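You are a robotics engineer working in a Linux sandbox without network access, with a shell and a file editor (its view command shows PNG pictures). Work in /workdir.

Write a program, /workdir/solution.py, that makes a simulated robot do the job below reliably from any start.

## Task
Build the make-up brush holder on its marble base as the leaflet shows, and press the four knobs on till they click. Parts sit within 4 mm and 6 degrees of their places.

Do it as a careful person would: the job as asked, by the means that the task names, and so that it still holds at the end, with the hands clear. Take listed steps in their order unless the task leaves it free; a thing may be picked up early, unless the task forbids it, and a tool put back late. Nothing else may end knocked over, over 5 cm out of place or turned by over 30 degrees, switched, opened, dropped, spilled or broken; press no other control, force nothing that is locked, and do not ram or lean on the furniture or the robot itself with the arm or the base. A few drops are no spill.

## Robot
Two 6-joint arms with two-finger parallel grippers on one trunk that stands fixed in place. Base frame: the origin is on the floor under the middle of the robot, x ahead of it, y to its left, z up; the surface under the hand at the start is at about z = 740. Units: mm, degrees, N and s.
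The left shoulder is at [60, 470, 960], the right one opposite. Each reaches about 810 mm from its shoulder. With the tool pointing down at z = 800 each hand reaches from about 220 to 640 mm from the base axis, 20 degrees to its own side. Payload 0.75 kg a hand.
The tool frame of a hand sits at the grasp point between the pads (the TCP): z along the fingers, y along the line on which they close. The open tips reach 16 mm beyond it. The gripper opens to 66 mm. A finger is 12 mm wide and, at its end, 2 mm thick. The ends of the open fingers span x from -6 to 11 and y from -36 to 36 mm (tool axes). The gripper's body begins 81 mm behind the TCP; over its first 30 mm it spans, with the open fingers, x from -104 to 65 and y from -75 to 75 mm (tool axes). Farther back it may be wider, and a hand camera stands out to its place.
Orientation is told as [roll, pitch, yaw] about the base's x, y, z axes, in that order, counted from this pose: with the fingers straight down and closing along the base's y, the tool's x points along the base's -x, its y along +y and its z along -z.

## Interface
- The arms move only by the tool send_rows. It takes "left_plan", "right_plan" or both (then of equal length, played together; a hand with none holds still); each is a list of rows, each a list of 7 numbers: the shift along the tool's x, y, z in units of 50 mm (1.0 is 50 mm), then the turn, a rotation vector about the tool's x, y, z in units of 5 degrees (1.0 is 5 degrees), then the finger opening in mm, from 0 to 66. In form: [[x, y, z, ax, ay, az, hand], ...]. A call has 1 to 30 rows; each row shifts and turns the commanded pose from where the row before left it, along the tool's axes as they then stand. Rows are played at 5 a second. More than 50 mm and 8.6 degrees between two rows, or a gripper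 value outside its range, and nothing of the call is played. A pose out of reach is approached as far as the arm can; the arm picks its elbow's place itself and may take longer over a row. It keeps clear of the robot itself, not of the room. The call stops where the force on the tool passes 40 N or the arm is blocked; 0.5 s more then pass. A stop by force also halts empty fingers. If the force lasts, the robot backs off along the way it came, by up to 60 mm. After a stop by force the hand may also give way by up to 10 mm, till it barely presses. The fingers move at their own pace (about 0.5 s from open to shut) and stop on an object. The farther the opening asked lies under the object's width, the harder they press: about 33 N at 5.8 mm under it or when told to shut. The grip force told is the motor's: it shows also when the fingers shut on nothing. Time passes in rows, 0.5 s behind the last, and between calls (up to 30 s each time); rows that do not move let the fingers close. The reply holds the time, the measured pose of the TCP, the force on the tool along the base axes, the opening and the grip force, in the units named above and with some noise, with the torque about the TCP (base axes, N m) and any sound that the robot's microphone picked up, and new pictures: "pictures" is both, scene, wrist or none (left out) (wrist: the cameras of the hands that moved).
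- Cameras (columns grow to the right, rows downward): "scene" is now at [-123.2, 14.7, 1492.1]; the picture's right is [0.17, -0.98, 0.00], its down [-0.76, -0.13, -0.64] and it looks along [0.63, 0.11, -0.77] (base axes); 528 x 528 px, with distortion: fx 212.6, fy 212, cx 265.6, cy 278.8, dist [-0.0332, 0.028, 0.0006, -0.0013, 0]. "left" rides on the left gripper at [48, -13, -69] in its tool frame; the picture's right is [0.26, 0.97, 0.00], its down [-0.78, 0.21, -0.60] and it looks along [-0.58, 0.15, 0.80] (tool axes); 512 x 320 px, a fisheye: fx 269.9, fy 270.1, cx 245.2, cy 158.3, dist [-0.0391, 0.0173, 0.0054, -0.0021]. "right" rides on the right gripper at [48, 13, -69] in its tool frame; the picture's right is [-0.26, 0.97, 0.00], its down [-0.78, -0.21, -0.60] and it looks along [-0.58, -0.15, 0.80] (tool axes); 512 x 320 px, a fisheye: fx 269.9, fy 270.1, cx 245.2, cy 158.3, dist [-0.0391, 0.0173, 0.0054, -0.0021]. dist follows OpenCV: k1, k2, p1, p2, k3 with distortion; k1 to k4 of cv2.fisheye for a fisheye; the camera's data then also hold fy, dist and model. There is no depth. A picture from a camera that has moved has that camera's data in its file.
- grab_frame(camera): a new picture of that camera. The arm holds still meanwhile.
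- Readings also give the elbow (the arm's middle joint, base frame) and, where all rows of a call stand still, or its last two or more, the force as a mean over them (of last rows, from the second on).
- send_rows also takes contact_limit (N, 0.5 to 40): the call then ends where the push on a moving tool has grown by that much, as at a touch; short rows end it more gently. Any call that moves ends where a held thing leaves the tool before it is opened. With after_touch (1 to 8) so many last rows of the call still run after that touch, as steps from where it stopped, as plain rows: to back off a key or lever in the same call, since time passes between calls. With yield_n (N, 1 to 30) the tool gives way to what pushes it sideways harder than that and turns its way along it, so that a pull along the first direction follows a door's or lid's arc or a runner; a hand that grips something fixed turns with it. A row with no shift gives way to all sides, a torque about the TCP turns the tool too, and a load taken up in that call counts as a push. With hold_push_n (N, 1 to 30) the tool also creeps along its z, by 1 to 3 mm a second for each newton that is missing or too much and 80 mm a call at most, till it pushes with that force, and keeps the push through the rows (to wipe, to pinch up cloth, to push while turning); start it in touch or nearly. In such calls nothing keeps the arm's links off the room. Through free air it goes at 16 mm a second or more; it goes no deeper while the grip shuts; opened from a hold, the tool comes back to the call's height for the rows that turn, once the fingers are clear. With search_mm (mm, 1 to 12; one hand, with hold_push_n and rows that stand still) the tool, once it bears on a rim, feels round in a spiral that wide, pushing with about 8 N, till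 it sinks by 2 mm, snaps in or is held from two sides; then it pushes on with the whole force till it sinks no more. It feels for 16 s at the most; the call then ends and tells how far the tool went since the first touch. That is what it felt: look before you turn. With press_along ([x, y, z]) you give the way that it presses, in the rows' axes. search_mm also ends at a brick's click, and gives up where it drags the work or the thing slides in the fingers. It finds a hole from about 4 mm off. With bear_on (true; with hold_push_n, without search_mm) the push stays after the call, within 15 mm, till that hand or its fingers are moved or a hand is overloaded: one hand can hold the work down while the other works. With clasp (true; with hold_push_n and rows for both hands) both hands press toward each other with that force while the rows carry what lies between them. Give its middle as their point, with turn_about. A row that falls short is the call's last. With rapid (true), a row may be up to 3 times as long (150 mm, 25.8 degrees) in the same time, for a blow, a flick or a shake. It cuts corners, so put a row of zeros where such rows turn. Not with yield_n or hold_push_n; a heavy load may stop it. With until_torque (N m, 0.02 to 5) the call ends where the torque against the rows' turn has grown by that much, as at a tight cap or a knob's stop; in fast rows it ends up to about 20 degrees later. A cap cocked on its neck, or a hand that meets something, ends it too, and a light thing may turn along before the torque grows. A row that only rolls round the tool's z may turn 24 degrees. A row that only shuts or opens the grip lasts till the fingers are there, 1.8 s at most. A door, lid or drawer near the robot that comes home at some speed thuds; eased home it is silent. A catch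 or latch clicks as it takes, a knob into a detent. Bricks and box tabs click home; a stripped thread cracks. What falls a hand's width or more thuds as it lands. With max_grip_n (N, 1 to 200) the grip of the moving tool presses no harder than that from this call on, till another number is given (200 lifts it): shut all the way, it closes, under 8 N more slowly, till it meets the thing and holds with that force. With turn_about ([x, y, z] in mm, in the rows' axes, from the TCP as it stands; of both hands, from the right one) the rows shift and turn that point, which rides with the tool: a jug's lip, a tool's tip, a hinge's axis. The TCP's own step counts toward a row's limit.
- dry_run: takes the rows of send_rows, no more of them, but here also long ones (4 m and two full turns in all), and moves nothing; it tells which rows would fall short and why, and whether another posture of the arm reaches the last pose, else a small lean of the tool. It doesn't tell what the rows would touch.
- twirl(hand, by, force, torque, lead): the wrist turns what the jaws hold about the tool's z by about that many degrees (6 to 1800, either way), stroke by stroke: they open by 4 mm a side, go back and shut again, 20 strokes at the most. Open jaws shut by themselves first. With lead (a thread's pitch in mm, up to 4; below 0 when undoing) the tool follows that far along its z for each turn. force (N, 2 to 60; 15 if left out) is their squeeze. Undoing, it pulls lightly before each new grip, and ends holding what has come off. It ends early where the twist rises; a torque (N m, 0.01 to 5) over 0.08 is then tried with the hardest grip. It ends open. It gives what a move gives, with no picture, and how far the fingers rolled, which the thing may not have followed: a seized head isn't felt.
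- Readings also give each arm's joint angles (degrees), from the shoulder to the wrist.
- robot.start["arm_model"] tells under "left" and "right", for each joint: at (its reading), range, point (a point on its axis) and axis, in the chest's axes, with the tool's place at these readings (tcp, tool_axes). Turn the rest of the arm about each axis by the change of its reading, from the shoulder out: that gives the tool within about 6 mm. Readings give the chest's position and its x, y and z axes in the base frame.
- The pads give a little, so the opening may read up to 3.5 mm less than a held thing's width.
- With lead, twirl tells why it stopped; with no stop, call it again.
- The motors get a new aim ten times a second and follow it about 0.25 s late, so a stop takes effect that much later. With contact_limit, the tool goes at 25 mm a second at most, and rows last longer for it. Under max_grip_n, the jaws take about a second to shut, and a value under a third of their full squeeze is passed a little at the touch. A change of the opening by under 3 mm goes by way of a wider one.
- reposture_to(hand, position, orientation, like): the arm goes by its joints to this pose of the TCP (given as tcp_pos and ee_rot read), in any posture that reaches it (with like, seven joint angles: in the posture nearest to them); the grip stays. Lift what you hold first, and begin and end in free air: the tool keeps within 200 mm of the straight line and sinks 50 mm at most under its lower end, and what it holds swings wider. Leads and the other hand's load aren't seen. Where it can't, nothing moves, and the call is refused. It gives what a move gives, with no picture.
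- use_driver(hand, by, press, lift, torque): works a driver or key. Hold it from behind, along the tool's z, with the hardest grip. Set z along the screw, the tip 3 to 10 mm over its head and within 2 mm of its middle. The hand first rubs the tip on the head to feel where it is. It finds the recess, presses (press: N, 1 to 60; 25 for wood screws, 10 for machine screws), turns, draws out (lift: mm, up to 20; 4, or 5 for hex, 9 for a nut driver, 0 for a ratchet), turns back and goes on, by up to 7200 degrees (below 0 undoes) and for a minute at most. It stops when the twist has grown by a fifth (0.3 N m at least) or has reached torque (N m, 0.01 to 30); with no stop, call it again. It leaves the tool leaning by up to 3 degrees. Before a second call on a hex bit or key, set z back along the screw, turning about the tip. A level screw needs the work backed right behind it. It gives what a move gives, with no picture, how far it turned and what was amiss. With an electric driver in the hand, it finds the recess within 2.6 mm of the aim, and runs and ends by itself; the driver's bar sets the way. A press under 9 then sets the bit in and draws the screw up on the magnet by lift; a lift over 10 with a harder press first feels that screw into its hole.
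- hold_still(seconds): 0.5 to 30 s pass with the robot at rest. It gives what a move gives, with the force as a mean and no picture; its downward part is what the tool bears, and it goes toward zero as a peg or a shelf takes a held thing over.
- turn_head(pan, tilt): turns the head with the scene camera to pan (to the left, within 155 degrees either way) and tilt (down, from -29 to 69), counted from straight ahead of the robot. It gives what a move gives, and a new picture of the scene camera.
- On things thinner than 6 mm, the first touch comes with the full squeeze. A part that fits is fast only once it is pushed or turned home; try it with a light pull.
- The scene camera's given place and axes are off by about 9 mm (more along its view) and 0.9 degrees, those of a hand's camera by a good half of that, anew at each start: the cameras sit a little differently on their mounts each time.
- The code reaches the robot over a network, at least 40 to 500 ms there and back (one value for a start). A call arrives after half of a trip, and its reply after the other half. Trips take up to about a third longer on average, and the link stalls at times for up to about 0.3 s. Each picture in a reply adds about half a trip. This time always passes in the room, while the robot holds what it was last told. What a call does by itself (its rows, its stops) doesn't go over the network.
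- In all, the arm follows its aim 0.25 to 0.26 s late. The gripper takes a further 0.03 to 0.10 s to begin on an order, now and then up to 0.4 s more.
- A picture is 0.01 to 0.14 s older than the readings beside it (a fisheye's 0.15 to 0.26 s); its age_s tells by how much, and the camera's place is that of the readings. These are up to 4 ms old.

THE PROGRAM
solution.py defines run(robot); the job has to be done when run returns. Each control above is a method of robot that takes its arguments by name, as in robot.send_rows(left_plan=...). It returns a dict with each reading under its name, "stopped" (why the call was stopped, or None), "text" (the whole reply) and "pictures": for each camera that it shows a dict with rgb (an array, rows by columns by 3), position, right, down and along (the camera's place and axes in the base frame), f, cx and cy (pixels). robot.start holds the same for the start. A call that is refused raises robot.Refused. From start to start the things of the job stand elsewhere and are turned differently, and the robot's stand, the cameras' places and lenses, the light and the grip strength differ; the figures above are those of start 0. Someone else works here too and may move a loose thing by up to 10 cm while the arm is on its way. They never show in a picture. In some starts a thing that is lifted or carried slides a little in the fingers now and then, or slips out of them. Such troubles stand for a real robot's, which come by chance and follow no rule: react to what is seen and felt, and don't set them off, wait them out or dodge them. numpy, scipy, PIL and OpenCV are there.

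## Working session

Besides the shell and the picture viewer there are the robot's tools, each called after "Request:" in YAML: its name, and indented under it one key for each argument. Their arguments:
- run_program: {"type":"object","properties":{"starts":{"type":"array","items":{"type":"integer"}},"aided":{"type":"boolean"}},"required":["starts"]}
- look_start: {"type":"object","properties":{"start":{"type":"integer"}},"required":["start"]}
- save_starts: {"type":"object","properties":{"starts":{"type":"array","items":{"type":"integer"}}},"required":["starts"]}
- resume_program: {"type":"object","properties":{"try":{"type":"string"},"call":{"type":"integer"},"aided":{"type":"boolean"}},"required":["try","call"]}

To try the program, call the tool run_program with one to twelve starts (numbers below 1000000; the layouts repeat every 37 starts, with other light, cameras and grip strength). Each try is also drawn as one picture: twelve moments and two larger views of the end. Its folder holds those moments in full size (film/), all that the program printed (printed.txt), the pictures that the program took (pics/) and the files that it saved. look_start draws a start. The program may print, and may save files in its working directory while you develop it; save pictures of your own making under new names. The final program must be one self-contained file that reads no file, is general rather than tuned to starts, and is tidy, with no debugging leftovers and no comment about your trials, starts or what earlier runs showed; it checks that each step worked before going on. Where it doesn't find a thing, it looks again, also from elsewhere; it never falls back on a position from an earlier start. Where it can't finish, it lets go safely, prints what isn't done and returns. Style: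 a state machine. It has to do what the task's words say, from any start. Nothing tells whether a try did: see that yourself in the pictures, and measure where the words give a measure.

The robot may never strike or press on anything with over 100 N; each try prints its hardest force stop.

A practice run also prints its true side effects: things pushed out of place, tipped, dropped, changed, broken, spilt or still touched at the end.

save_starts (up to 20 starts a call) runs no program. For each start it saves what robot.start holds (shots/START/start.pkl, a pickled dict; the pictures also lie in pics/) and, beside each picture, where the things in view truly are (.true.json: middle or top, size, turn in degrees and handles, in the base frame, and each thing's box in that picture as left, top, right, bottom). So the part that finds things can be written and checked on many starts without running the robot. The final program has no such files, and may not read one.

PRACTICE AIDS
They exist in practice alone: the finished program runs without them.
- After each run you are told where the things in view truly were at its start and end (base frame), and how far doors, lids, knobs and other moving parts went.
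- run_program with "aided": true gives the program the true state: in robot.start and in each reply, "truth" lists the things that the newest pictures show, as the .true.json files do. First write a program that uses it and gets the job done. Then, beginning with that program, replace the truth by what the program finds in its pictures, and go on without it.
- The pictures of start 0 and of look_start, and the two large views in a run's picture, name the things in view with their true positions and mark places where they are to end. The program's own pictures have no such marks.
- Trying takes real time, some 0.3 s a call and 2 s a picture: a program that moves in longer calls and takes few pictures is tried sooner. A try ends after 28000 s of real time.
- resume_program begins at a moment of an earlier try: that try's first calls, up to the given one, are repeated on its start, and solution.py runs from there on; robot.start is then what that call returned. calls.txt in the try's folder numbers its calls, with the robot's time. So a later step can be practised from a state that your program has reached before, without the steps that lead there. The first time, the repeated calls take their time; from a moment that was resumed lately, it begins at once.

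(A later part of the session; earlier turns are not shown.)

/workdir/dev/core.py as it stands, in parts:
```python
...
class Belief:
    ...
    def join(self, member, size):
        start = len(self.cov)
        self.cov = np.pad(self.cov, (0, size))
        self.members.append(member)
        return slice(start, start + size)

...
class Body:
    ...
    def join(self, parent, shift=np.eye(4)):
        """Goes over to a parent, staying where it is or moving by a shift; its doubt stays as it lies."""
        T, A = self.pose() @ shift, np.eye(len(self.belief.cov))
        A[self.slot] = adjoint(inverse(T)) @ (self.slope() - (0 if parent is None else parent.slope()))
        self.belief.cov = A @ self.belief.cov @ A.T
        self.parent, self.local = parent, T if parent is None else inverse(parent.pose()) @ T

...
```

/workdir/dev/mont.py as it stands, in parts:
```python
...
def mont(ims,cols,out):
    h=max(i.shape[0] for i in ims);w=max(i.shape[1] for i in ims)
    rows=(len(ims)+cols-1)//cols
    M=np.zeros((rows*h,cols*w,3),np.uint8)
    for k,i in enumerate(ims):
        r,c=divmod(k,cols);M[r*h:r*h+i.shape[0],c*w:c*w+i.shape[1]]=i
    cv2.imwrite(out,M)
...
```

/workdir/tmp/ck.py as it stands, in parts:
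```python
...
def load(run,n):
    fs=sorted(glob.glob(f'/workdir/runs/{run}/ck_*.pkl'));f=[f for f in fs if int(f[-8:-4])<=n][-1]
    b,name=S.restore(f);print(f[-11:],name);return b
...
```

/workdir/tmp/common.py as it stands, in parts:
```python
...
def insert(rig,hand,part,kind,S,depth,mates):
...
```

View /workdir/runs/034_start22/film.png

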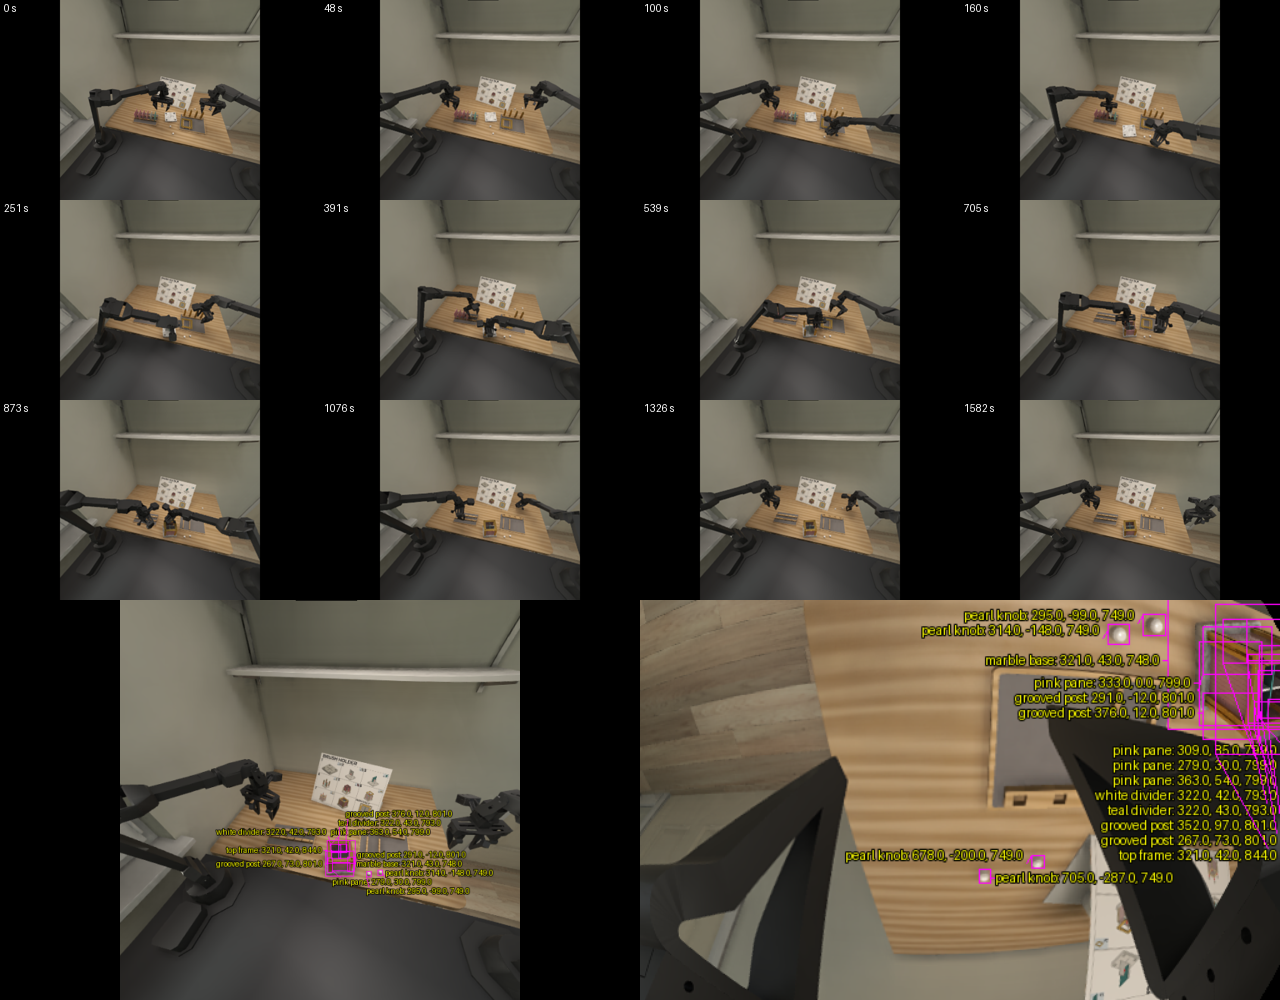

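```bash
cd /workdir; cat > tmp/pl.py <<'E'
import sys,glob,json,os,numpy as np
run,lo,hi=sys.argv[1],int(sys.argv[2]),int(sys.argv[3])
out=[]
for f in sorted(glob.glob(f'/workdir/runs/{run}/pics/*.json')):
    n=int(os.path.basename(f).split('_')[0])
    if lo<=n<=hi:
        j=json.load(open(f));out.append('%s(%d,%d,%d)'%(os.path.basename(f)[:-5].replace('_left','l').replace('_right','r'),*j['position']))
print(' '.join(out))
E
cat runs/034_start22/pics/$(ls runs/034_start22/pics | grep json | sed -n 150p); echo; python tmp/pl.py 034_start22 440 640
```

```text
{"position": [252.6, 56.0, 905.0], "right": [-0.5165, 0.8562, -0.0142], "down": [0.6862, 0.4239, 0.5911], "along": [0.5122, 0.2955, -0.8065], "f": 269.9, "cx": 245.2, "cy": 158.3, "fy": 270.1, "dist": [-0.0391, 0.0173, 0.0054, -0.0021], "model": "fisheye", "age_s": 0.206}
444l(250,86,1041) 444r(101,-139,970) 447l(249,86,1014) 447r(101,-140,970) 455l(245,92,988) 455r(101,-140,970) 461l(248,87,965) 461r(101,-141,970) 466l(249,87,903) 466r(100,-140,971) 471l(249,86,952) 471r(100,-140,971) 475l(347,393,962) 477l(347,393,930) 485l(253,57,1040) 485r(222,-183,1060) 488l(253,57,1016) 488r(222,-183,1061) 491l(245,54,989) 491r(222,-183,1061) 496l(251,55,966) 496r(222,-183,1062) 502l(252,56,905) 502r(222,-183,1063) 507l(252,56,951) 507r(222,-183,1063) 511r(400,-65,904) 513r(400,-65,871) 522l(244,217,999) 522r(290,-2,949) 525l(244,217,999) 525r(289,0,943) 529l(243,218,999) 529r(289,0,923) 534l(243,218,1000) 534r(288,0,972) 537r(599,-325,854) 542r(508,-316,989) 546r(565,-235,853) 549r(527,-279,1019) 552r(548,-186,865) 554r(570,-189,827) 564l(235,296,1033) 564r(330,31,930) 566l(235,296,1033) 566r(329,25,921) 579l(235,297,1032) 579r(327,21,899) 588l(235,297,1032) 588r(322,18,899) 598l(235,297,1032) 598r(324,17,899) 601l(152,213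,1036) 601r(324,17,899) 615l(152,211,1037) 615r(323,18,899) 634r(569,-302,875) 637r(500,-161,910) 640r(529,-237,938)
```

```bash
cd /workdir; cat > tmp/pm.py <<'E'
import sys,cv2,numpy as np
sys.path.insert(0,'/workdir/dev');from mont import mont
run,cols,s=sys.argv[1],int(sys.argv[2]),float(sys.argv[3]);ims=[]
for a in sys.argv[4:]:
    i=cv2.imread(f'/workdir/runs/{run}/pics/{int(a[:-1]):03d}_{"left" if a[-1]=="l" else "right"}.png')[::-1,::-1]
    i=cv2.resize((255*(i/255.)**.8).astype(np.uint8),None,fx=s,fy=s,interpolation=cv2.INTER_CUBIC);cv2.putText(i,a,(3,14),0,0.5,(0,255,255),1);ims.append(i)
mont(ims,cols,'/workdir/tmp/m.jpg')
E
python tmp/pm.py 034_start22 3 0.9 537r 542r 546r 552r 554r 564r 566r 579r 588r 566l 579l 615l
```

```text
(no output)
```

View /workdir/tmp/m.jpg

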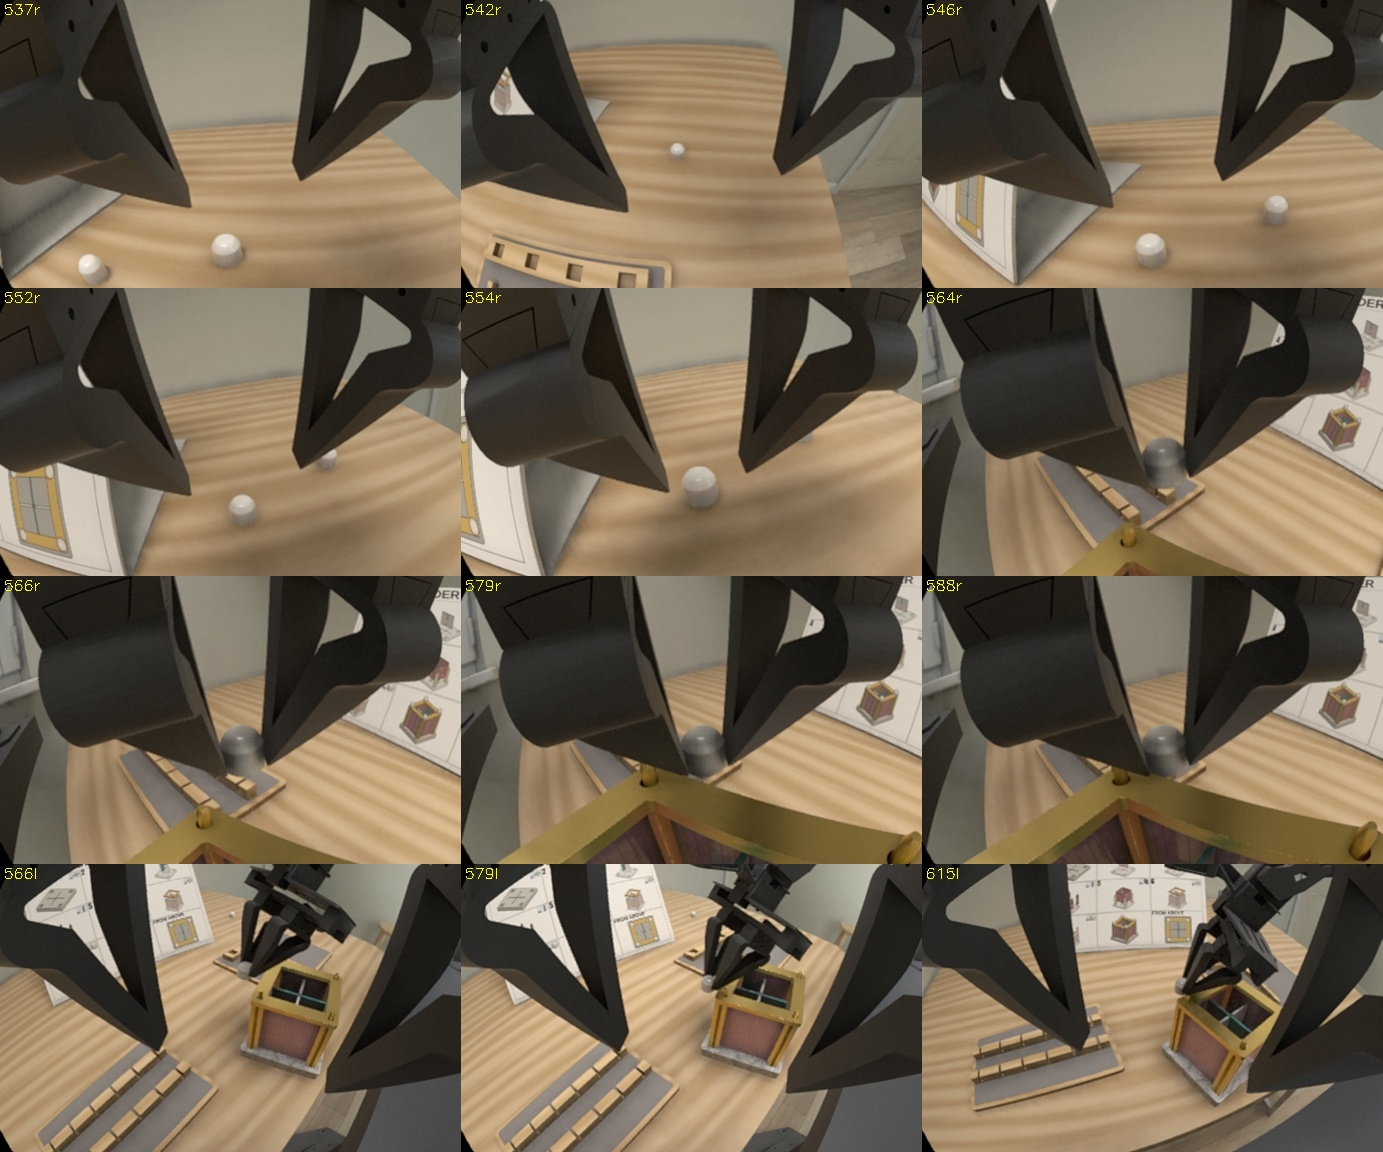

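```bash
cd /workdir; python tmp/pl.py 034_start30 400 900; python tmp/pl.py 034_start22 0 110
```

```text
403l(263,141,902) 403r(390,-105,974) 408l(264,142,951) 408r(390,-105,974) 412l(458,446,960) 414l(456,445,928) 422l(280,167,1042) 422r(423,-139,1066) 425l(281,167,1015) 425r(423,-139,1067) 429l(283,172,990) 429r(423,-139,1068) 438l(281,167,965) 438r(423,-139,1071) 443l(282,165,905) 443r(423,-140,1072) 448l(285,164,952) 448r(423,-140,1072) 451r(375,-164,876) 453r(379,-148,847) 463l(499,174,967) 463r(243,40,930) 465l(500,174,967) 465r(243,39,923) 473l(500,173,966) 473r(242,41,902) 478l(500,174,966) 478r(236,22,944) 483r(542,-454,848) 485r(552,-438,821) 493l(253,305,1034) 493r(328,55,926) 496l(253,305,1034) 496r(326,55,915) 500l(253,306,1034) 500r(325,54,904) 506l(252,306,1034) 506r(314,31,943) 511l(431,87,857) 514l(447,112,853) 517l(411,69,898) 520l(497,137,855) 523l(530,157,836) 525l(533,137,808) 531l(381,120,1031) 534l(426,91,855) 537l(448,115,854) 540l(412,70,900) 543l(496,137,855) 546l(537,156,835) 548l(539,134,807) 552l(382,121,1032) 556l(435,119,856) 558l(442,107,826) 567l(391,95,930) 567r(372,-180,1033) 569l(392,96,919) 569r(372,-179,1033) 573l(392,96,908) 573r(372,-179,1033) 578l(407,108,954) 578r(372,-178,1033) 584l(273,13,887) 586l(273,12,854) 595l(222,95,956) 595r(146,-150,992) 597l(222,96,943) 597r(146,-151,992) 602l(222,96,932) 602r(146,-151,991) 607l(220,96,979) 607r(146,-151,990) 613l(234,314,1085) 616l(227,90,1087) 621r(230,-319,1092) 624r(235,-102,1092) 627r(252,-63,1104) 630r(379,-164,1098) 633r(380,-232,1096) 636r(337,-437,1096) 639r(258,-261,1104) 642l(246,95,1093) 645l(379,150,1087) 648l(382,219,1087) 652l(347,430,1088) 655l(237,329,1087) 658l(231,105,1086) 661l(425,92,856) 664l(447,115,853) 667l(378,11,946) 670l(410,72,897) 673l(514,165,824) 675l(517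,145,803) 688l(266,109,960) 688r(458,-122,1035) 691l(265,110,955) 691r(459,-121,1035) 700l(175,261,1014) 703l(237,333,1087) 706l(232,109,1090) 711r(229,-304,1096) 714r(236,-86,1097) 717r(251,-44,1106) 720r(384,-145,1096) 724r(379,-217,1097) 727r(337,-419,1095) 730r(255,-244,1107) 735l(247,117,1095) 738l(375,166,1087) 741l(384,237,1086) 744l(346,448,1088) 747l(175,261,1009) 750l(234,310,1086) 753l(228,86,1086) 758r(231,-324,1093) 761r(236,-106,1093) 764r(251,-68,1104) 768r(378,-167,1097) 771r(380,-236,1095) 774r(337,-439,1094) 777r(259,-268,1104) 780l(245,91,1094) 783l(378,145,1087) 786l(382,215,1087) 789l(347,425,1086) 792l(175,262,1010) 795l(234,301,1086) 798l(228,78,1088) 803r(232,-331,1092) 806r(236,-115,1094) 809r(253,-77,1103) 813r(374,-176,1097) 816r(382,-243,1095) 819r(336,-447,1094) 822r(260,-275,1105) 825l(244,83,1094) 828l(381,136,1086) 831l(380,207,1088) 834l(346,418,1087) 837l(176,262,1008) 840l(238,336,1086) 843l(231,112,1088) 848r(229,-299,1093) 851r(235,-81,1095) 854r(250,-38,1106) 857r(383,-143,1098) 861r(380,-213,1096) 864r(338,-415,1094) 867r(255,-238,1105) 872l(246,119,1094) 875l(375,171,1086) 878l(385,242,1086) 881l(346,452,1087) 884l(174,262,1009) 887l(233,294,1086) 890l(226,70,1086) 895r(232,-338,1094) 898r(238,-122,1095)
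000l(284,104,1087) 000r(317,-191,1098) 000_scene(-118,21,1501) 007l(230,318,1089) 009l(230,318,1089) 012l(230,318,1089) 013l(230,318,1089) 017l(235,97,1092) 024r(231,-320,1089) 026r(230,-319,1089) 029r(230,-320,1089) 030r(230,-320,1089) 034r(231,-95,1091) 037r(252,-58,1096) 041r(384,-157,1089) 044r(383,-228,1090) 049r(322,-24,872) 051r(327,-17,842) 069r(304,49,890) 071r(304,51,857) 095l(400,125,896) 098l(399,128,851)
```

```bash
cd /workdir; python tmp/pm.py 034_start30 3 0.9 511l 523l 548l 556l 607l 607r 616l 661l 675l 688l 691l 688r 691r 700l 706l
```

```text
(no output)
```

View /workdir/tmp/m.jpg

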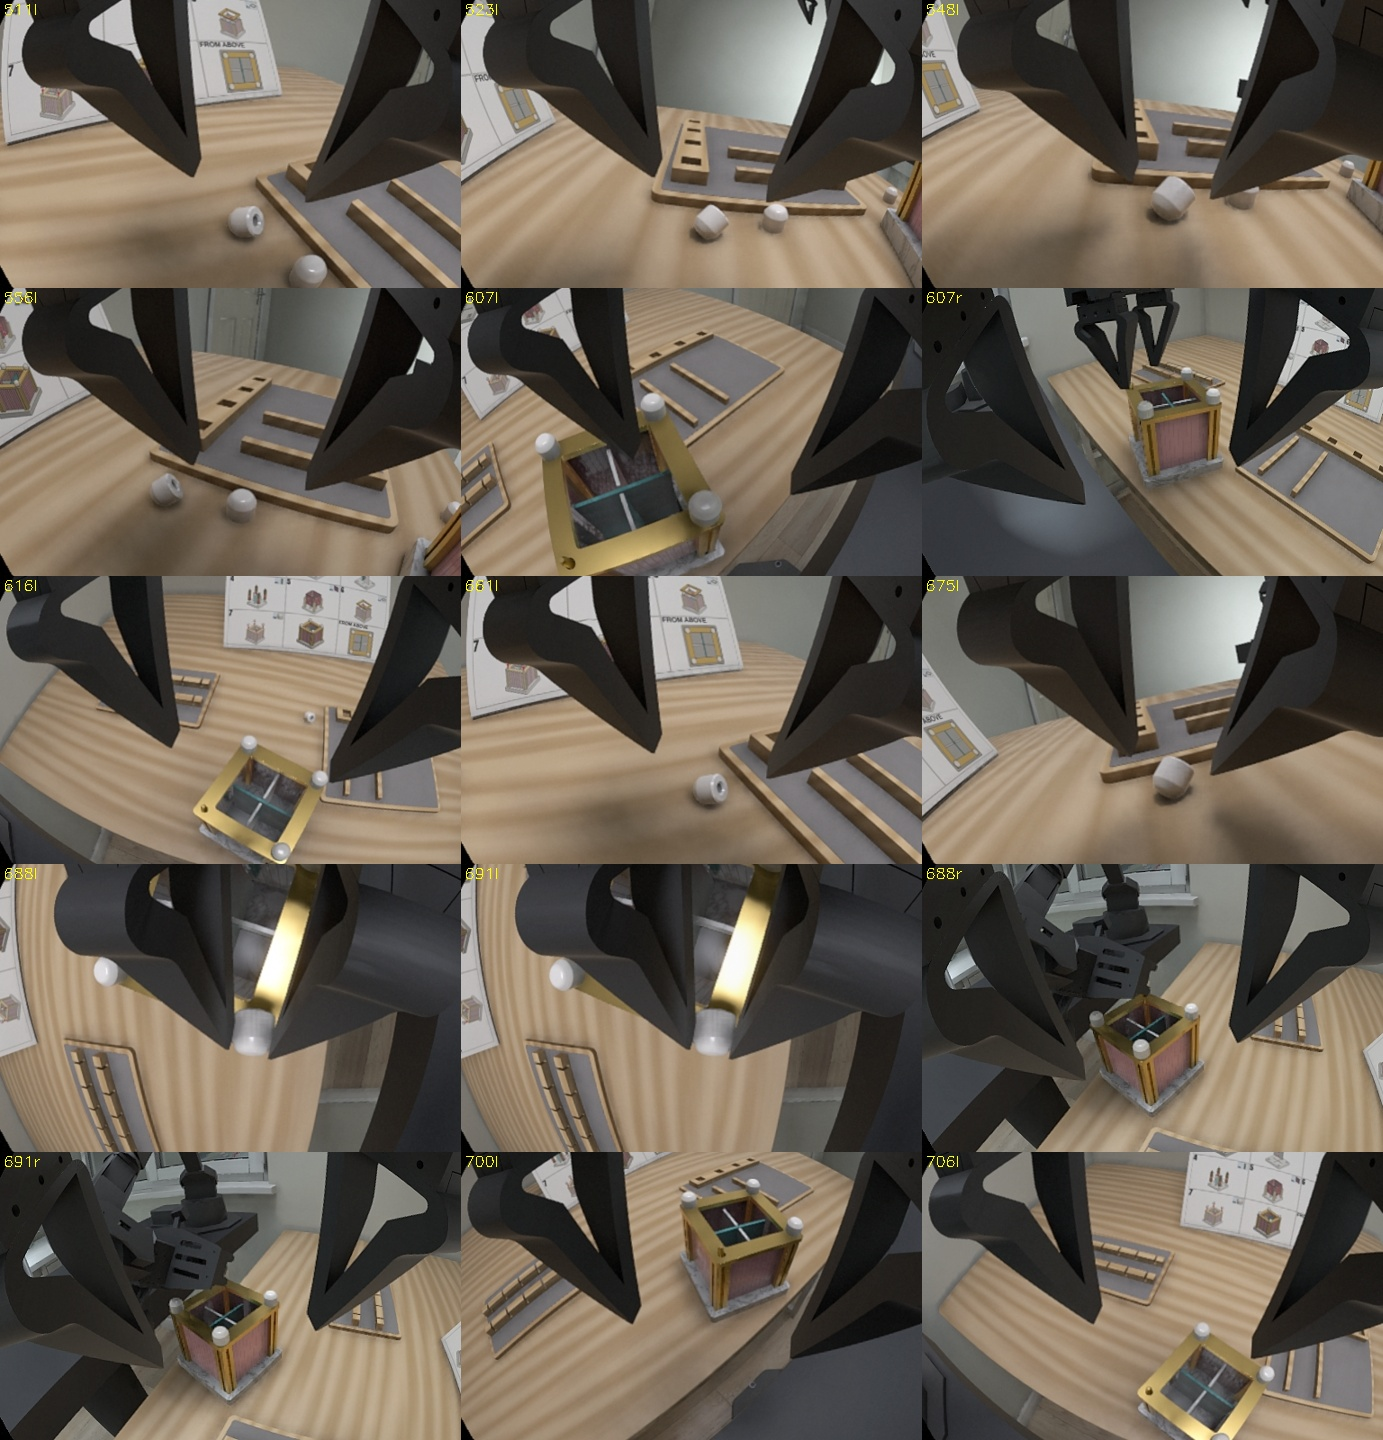

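```bash
cd /workdir; sed -n 1,166p src/c_filter.py; sed -n 182,345p src/c_filter.py
```

```text
# ---------------------------------------------------------------- what is known of the poses

class Belief:
    """A Kalman filter over the arms' errors and the poses of the cameras and the parts."""

    def __init__(self):
        self.cov = np.zeros((0, 0))
        self.members = []

    def join(self, member, size):
        start = len(self.cov)
        self.cov = np.pad(self.cov, (0, size))
        self.members.append(member)
        return slice(start, start + size)

    def forget(self, slot, sigmas):
        self.cov[slot, :] = self.cov[:, slot] = 0
        self.cov[slot, slot] = np.diag(np.square(np.asarray(sigmas, float)))

    def root(self):
        values, vectors = np.linalg.eigh((self.cov + self.cov.T) / 2)
        keep = values > 1e-9
        return vectors[:, keep] * np.sqrt(values[keep])

    def correct(self, change):
        for member in self.members:
            member.correct(change[member.slot])

    def save(self):
        return [member.local.copy() for member in self.members], self.cov.copy()

    def restore(self, saved):
        for member, local in zip(self.members, saved[0]):
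            member.local = local.copy()
        self.cov = saved[1].copy()


class Body:
    """A frame whose pose in its parent's frame is uncertain."""

    def __init__(self, belief, name, shape=None):
        self.belief, self.name, self.shape = belief, name, shape
        self.slot = belief.join(self, 6)
        self.parent, self.local, self.placed = None, np.eye(4), False

    def put(self, parent, local, sigmas):
        self.parent, self.local, self.placed = parent, local, True
        self.belief.forget(self.slot, sigmas)

    def found(self):
        return self.placed and (not isinstance(self.parent, Body) or self.parent.found())

    def loosen(self, sigmas, about=None):
        """Adds doubt along the axes of this frame, or of the world pose given."""
        A = np.eye(6) if about is None else adjoint(inverse(self.pose()) @ about)
        self.belief.cov[self.slot, self.slot] += A @ np.diag(np.square(sigmas)) @ A.T

    def fade(self, keep, sigmas):
        """Lets a small random offset drift on."""
        self.local = twist(keep * twist_of(self.local))
        self.belief.cov[self.slot, :] *= keep
        self.belief.cov[:, self.slot] *= keep
        self.loosen(np.sqrt(1 - keep ** 2) * np.asarray(sigmas))

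    def join(self, parent, shift=np.eye(4)):
        """Goes over to a parent, staying where it is or moving by a shift; its doubt stays as it lies."""
        T, A = self.pose() @ shift, np.eye(len(self.belief.cov))
        A[self.slot] = adjoint(inverse(T)) @ (self.slope() - (0 if parent is None else parent.slope()))
        self.belief.cov = A @ self.belief.cov @ A.T
        self.parent, self.local = parent, T if parent is None else inverse(parent.pose()) @ T

    def correct(self, change):
        self.local = self.local @ twist(change)

    def pose(self):
        return self.local if self.parent is None else self.parent.pose() @ self.local

    def place(self):
        return self.pose()[:3, 3]

    def slope(self):
        """How the pose's twist about the world's origin depends on the filter's state."""
        A = np.zeros((6, len(self.belief.cov))) if self.parent is None else self.parent.slope()
        A[:, self.slot] += adjoint(self.pose())
        return A


class Chain:
    """An arm's kinematics; its state holds the joints' offsets and how they give under weight."""

    UPPER, FOREARM, HAND = np.array([59.6, 0.0, 300.0]), 300.0, 199.7
    LOWEST = np.array([-120, -60, 35, -130, 14, -168])
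    HIGHEST = np.array([120, 68.5, 165, 130, 120, 168])
    ERRORS = [0, 0, 0, 0, 0, 0, 0.02, -0.1, -0.2, -0.2]
    ERROR_SIGMAS = [1.1, 0.9, 0.9, 2.6, 1.8, 2.6, 0.05, 0.12, 0.3, 0.5]

    def __init__(self, belief, shoulder):
        self.belief, self.slot, self.shoulder = belief, belief.join(self, 10), shoulder
        self.local = np.array(self.ERRORS)
        belief.forget(self.slot, self.ERROR_SIGMAS)
        self.q, self.cache = np.zeros(6), (None, None)

    def walk(self, q):
        """The tool's pose, and the joints' points and axes, at angles q."""
        waist = turn([0, 0, q[0]])
        fore = waist @ turn([0, q[1] + q[2], 0])
        rolled = fore @ turn([0, 0, q[3]])
        R = rolled @ turn([0, q[4], 0]) @ turn([0, 0, q[5]])
        elbow = self.shoulder + waist @ turn([0, q[1], 0]) @ self.UPPER
        wrist = elbow + self.FOREARM * fore[:, 2]
        points = np.array([self.shoulder, self.shoulder, elbow, wrist, wrist, wrist])
        axes = np.array([UP, waist[:, 1], waist[:, 1], fore[:, 2], rolled[:, 1], R[:, 2]])
        return frame(wrist + self.HAND * R[:, 2], R), points, axes

    def forward(self, q):
        return self.walk(q)[0]

    def solve(self, T):
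        """The angles that give pose T with the elbow up; a stretched arm if it is too far."""
        x, y, h = T[:3, 3] - self.HAND * T[:3, 2] - self.shoulder
        a, b, r = norm(self.UPPER), self.FOREARM, np.hypot(x, y)
        crook = np.arctan2(self.UPPER[0], self.UPPER[2])
        bend = np.arccos(np.clip((r * r + h * h - a * a - b * b) / (2 * a * b), -1, 1))
        lift = np.arctan2(r, h) - np.arctan2(b * np.sin(bend), a + b * np.cos(bend))
        q = np.degrees([np.arctan2(y, x), lift - crook, bend + crook])
        M = (turn([0, 0, q[0]]) @ turn([0, q[1] + q[2], 0])).T @ T[:3, :3]
        wrist = [np.arctan2(M[1, 2], M[0, 2]), np.arccos(np.clip(M[2, 2], -1, 1)), np.arctan2(M[2, 1], -M[2, 0])]
        return np.r_[q, np.degrees(wrist)]

    def jacobian(self, q, point):
        _, points, axes = self.walk(q)
        return np.r_[np.cross(axes, point - points).T * RAD, axes.T]

    def loads(self, q):
        """The rough torques of the arm's weight on the four joints that bear it."""
        T, points, axes = self.walk(q)
        arms = np.array([points[2], points[3], apply(T, (-8, 0, -110))]) - points[1:5, None]
        masses = np.array([(0.55, 0.6, 0.85), (0, 0.6, 0.85), (0, 0, 0.85), (0, 0, 0.85)])
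        moment = (arms * masses[..., None]).sum(1)
        return (moment[:, 0] * axes[1:5, 1] - moment[:, 1] * axes[1:5, 0]) * 0.00981

    def error(self, q):
        """True angles less read angles."""
        return self.local[:6] + np.r_[0, self.local[6:] * self.loads(q), 0]

    def loosen(self):
        """Gives up some of what has been learnt of the joints' offsets."""
        self.belief.cov[self.slot, self.slot] += np.diag(np.square(0.45 * np.array(self.ERROR_SIGMAS)))

    def correct(self, change):
        self.local = self.local + change

    def pose(self):
        key = self.q.tobytes() + self.local.tobytes()
        if self.cache[0] != key:
            self.cache = key, self.forward(self.q + self.error(self.q))
        return self.cache[1]

    def slope(self):
        J = self.jacobian(self.q + self.error(self.q), np.zeros(3))
        A = np.zeros((6, len(self.belief.cov)))
        A[:, self.slot] = np.c_[J, J[:, 1:5] * self.loads(self.q)]
        return A

class View:
    """One picture, and the fit of the parts' edges to it."""

    PIXEL_SIGMA, FAR = 0.4, 5000.0

    def __init__(self, pic, camera, bodies, hulls):
        self.pic, self.camera, self.bodies, self.belief = pic, camera, bodies, camera.belief
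        self.image = cv2.GaussianBlur(pic["rgb"].astype(np.float32), (0, 0), 0.6)
        self.rng = np.random.default_rng(0)
        depth = np.where(cv2.blur(pic["rgb"].max(-1), (3, 3)) < 7, 0, self.depth_of(hulls))
        self.depth = cv2.erode(depth, np.ones((7, 7), np.uint8), borderValue=0)
        self.hidden = (self.depth < self.FAR).astype(np.uint8)
        self.support = self.exposed = self.matched = 0.0

    def pixels(self, points):
        return project(self.pic, apply(inverse(self.camera.pose()), points))

    def cells(self, points):
        """The columns and rows at which points show, and whether they are in the picture."""
        u, v = np.moveaxis(np.round(self.pixels(points)).astype(int), -1, 0)
        inside = (u >= 0) & (u < self.image.shape[1]) & (v >= 0) & (v < self.image.shape[0])
        return u * inside, v * inside, inside

    def depth_of(self, hulls):
        """For each pixel, how far away the nearest of the convex pieces is."""
        rows, columns = self.image.shape[:2]
        lines = rays(self.pic, np.dstack(np.meshgrid(np.arange(0.5, columns, 2), np.arange(0.5, rows, 2))))
        depth, into = np.full(len(lines), self.FAR, np.float32), inverse(self.camera.pose())
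        for hull in hulls:
            points = apply(into, hull)
            middle = points.mean(0)
            radius = np.linalg.norm(points - middle, axis=1).max()
            near = np.flatnonzero(np.linalg.norm(np.cross(lines, middle), axis=1) < radius)
            planes = np.unique(ConvexHull(points).equations.round(5), axis=0)
            slant = planes[:, :3] @ lines[near].T + 1e-12
            hit = -planes[:, 3:] / slant
            enter, leave = np.where(slant < 0, hit, 0).max(0), np.where(slant > 0, hit, self.FAR).min(0)
            depth[near] = np.minimum(depth[near], np.where(enter < leave, enter, self.FAR))
        return cv2.resize(depth.reshape(rows // 2, -1), (columns, rows), interpolation=cv2.INTER_NEAREST)

    def edges(self, bodies):
        """The visible edge points of the bodies (pixel, normal, contrast, depth), their shares and slopes."""
        C = self.camera.pose()
        rows = []
        for k, body in enumerate(bodies):
            T = body.pose()
            r = body.shape.seen_from(apply(inverse(T), C[:3, 3]))
            R = T[:3, :3].T
            rows.append(np.c_[apply(T, r[:, :3]), r[:, 3:6] @ R, r[:, 6:9] @ R, r[:, 9:], np.full(len(r), k)])
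        r = np.concatenate(rows)
        u, v, inside = self.cells(r[:, :3])
        front = np.linalg.norm(r[:, :3] - C[:3, 3], axis=1) - 3
        keep = inside & (self.depth[v, u] > front) & (unit(r[:, :3] - C[:3, 3]) @ C[:3, 2] > 0.3)
        keep[keep] = ~blocked(C[:3, 3], r[keep, :3], {*self.bodies, *bodies})
        r, uv, front = r[keep], self.pixels(r[keep, :3]), front[keep]
        rate = np.stack([self.pixels(r[:, :3] + 0.05 * e) - uv for e in np.eye(3)], -1) / 0.05
        along = np.einsum("nij,nj->ni", rate, r[:, 3:6])
        normal = unit(np.c_[-along[:, 1], along[:, 0]])
        pull = np.einsum("ni,nij->nj", normal, rate)
        sign = np.where((pull * r[:, 6:9]).sum(1) < 0, -1.0, 1.0)[:, None]
        normal, pull = normal * sign, pull * sign
        spacing = np.linalg.norm(along, axis=1) * r[:, 13]
        share = r[:, 12] * np.clip(spacing / 1.5, 0.1, 1) * self.clearness(uv, normal, spacing, r[:, 14] > 0)
        lever = np.c_[pull, np.cross(r[:, :3], pull) * RAD]
        slope, owner, own = np.zeros((len(r), len(self.belief.cov))), r[:, 15].astype(int), self.camera.slope()
        for k, body in enumerate(bodies):
            slope[owner == k] = lever[owner == k] @ (body.slope() - own)
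        keep = share > 0
        return np.c_[uv, normal, r[:, 9:12], front][keep], share[keep], slope[keep]

    @staticmethod
    def clearness(uv, normal, spacing, rim):
        """Less trust for edge points with a parallel edge right beside them."""
        uv, normal = uv.astype(np.float32), normal.astype(np.float32)
        tangent = np.c_[-normal[:, 1], normal[:, 0]]
        across = abs(normal @ uv.T - (normal * uv).sum(1)[:, None])
        along = abs(tangent @ uv.T - (tangent * uv).sum(1)[:, None])
        near = (across < 2.8) & (along < 0.6 * spacing[None]) & (abs(normal @ normal.T) > 0.9)
        np.fill_diagonal(near, False)
        return np.where(near.any(1), np.where(rim, 0.35, 0.1), 1.0)

    def peaks(self, marks, reach, faint):
        """Offsets and merits of the strongest steps in colour along each normal; a faint one has half the merit."""
        uv, normal, contrast, depth = np.split(marks, [2, 4, 7], axis=1)
        steps = np.arange(-reach - 1.5, reach + 1.51, 0.5)
        line = uv[:, None] + normal[:, None] * steps[None, :, None]
        side = np.c_[-normal[:, 1], normal[:, 0]][:, None]
        profile = sum(sample(self.image, line + side * k) for k in (-1.5, 0, 1.5)) / 3
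        change = profile[:, 3:] - profile[:, :-3]
        change = (change[:, 1:] + change[:, :-1]) / 2
        size = np.linalg.norm(change, axis=-1)
        relative = change / (profile[:, 2:-2] + 18)
        plain = np.sqrt(np.square(relative).mean(-1))
        fitting = (relative * contrast[:, None]).sum(-1)
        strength = np.where(fitting > -0.25 * plain, 0.7 * plain + np.maximum(fitting, 0), 0.25 * plain)
        strength[sample(self.depth, line[:, 2:-2], True) < depth] = 0
        a, b, c = size[:, :-2], size[:, 1:-1], size[:, 2:]
        merit = np.square(strength[:, 1:-1])
        merit = merit / (merit + faint ** 2) * ((b >= a) & (b > c))
        offset = steps[3:-3] + 0.25 * (a - c) / np.minimum(a - 2 * b + c, -1e-6)
        best = np.argsort(-merit, axis=1)[:, :int(3 + reach / 3)]
        return np.take_along_axis(offset, best, 1), np.take_along_axis(merit, best, 1)

    def settle(self, z, B, base, share, offset, merit, widths):
        """Lets the edges slide into the nearest peaks; gives state, information and matches."""
        for width in widths:
            miss = offset - (B @ z - base)[:, None]
            near = merit * np.exp(-0.5 * np.square(miss / width))
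            total = near.sum(1)
            weight = share * total / (total + 0.25) / max(self.PIXEL_SIGMA, 0.6 * width) ** 2
            pull = (near * miss).sum(1) / (total + 1e-9)
            information = np.eye(len(z)) + B.T @ (B * weight[:, None])
            z = z + np.linalg.solve(information, B.T @ (weight * pull) - z)
        return z, information, near.max(1)

    def search(self, B, share, offset, merit, reach):
        """The state, among many drawn from the prior, whose edges best meet the peaks."""
        scale = np.sqrt(np.square(B).sum(1).mean())
        widths = [w for w in (4.0, 2.6, 1.7, 1.1) if w < 0.5 * scale] + [0.9, 0.9]
        grid = np.arange(-reach, reach + 0.1, 0.5)
        table = (merit[..., None] * np.exp(-0.5 * np.square((offset[..., None] - grid) / widths[0]))).max(1)
        table = ((table - table.mean(1, keepdims=True)) * share[:, None]).astype(np.float32)
        table[:, [0, -1]] = 0
        draws = self.rng.normal(0, 1.3, (int(np.clip(400 * scale, 300, 5000)), B.shape[1]))
        draws[:, 8:] *= 0.4
        draws[0] = 0
        cells = np.clip(((draws @ B.T).astype(np.float32) + reach) * 2 + 0.5, 0, len(grid) - 1).astype(np.int32)
        scores = table[np.arange(len(B)), cells].sum(1) - 0.05 * np.square(draws[:, :8]).sum(1)
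        results = []
        for k in [0, *np.argsort(-scores)[:int(np.clip(4 * scale, 6, 24))]]:
            z, _, match = self.settle(draws[k], B, 0.0, share, offset, merit, np.repeat(widths, 2))
            results.append((share @ match - 0.12 * z @ z, z))
        return max(results, key=lambda result: result[0])[1]

    def fit(self, bodies, need=0.4, least=3.0):
        """Updates the belief from the bodies' edges; False, and no change, if they are not there."""
        saved, root = self.belief.save(), self.belief.root()
        marks, share, slope = self.edges(bodies)
        self.support, self.exposed = 0.0, share.sum()
        if share.sum() < least:
            return False
        B, faint = slope @ root, max(body.shape.faint for body in bodies)
        reach = int(np.clip(3.5 * np.sqrt(np.square(B).sum(1)).max(), 4, 45))
        _, values, modes = np.linalg.svd(B, full_matrices=False)
        modes = modes[:max(1, int((values > 0.05 * np.sqrt(len(B))).sum()))].T
        few = slice(None, None, 1 + len(B) // 700)
        z = modes @ self.search((B @ modes)[few], share[few] * few.step, *self.peaks(marks[few], reach, faint), reach)
        self.belief.correct(root @ z)
        for widths in ((1.6, 1.6, 1.2, 1.0), (1.0, 0.8, 0.7, 0.7, 0.7)):
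            marks, share, slope = self.edges(bodies)
            if share.sum() < least:
                self.belief.restore(saved)
                return False
            B = slope @ root
            new, information, match = self.settle(z, B, B @ z, share, *self.peaks(marks, 4, faint), widths)
            self.belief.correct(root @ (new - z))
            z = new
        self.support, self.exposed = share @ match / share.sum(), share.sum()
        if self.support < need or norm(z) > 7.5:
            self.belief.restore(saved)
            return False
        self.belief.cov = root @ np.linalg.solve(information, root.T)
        return True
```

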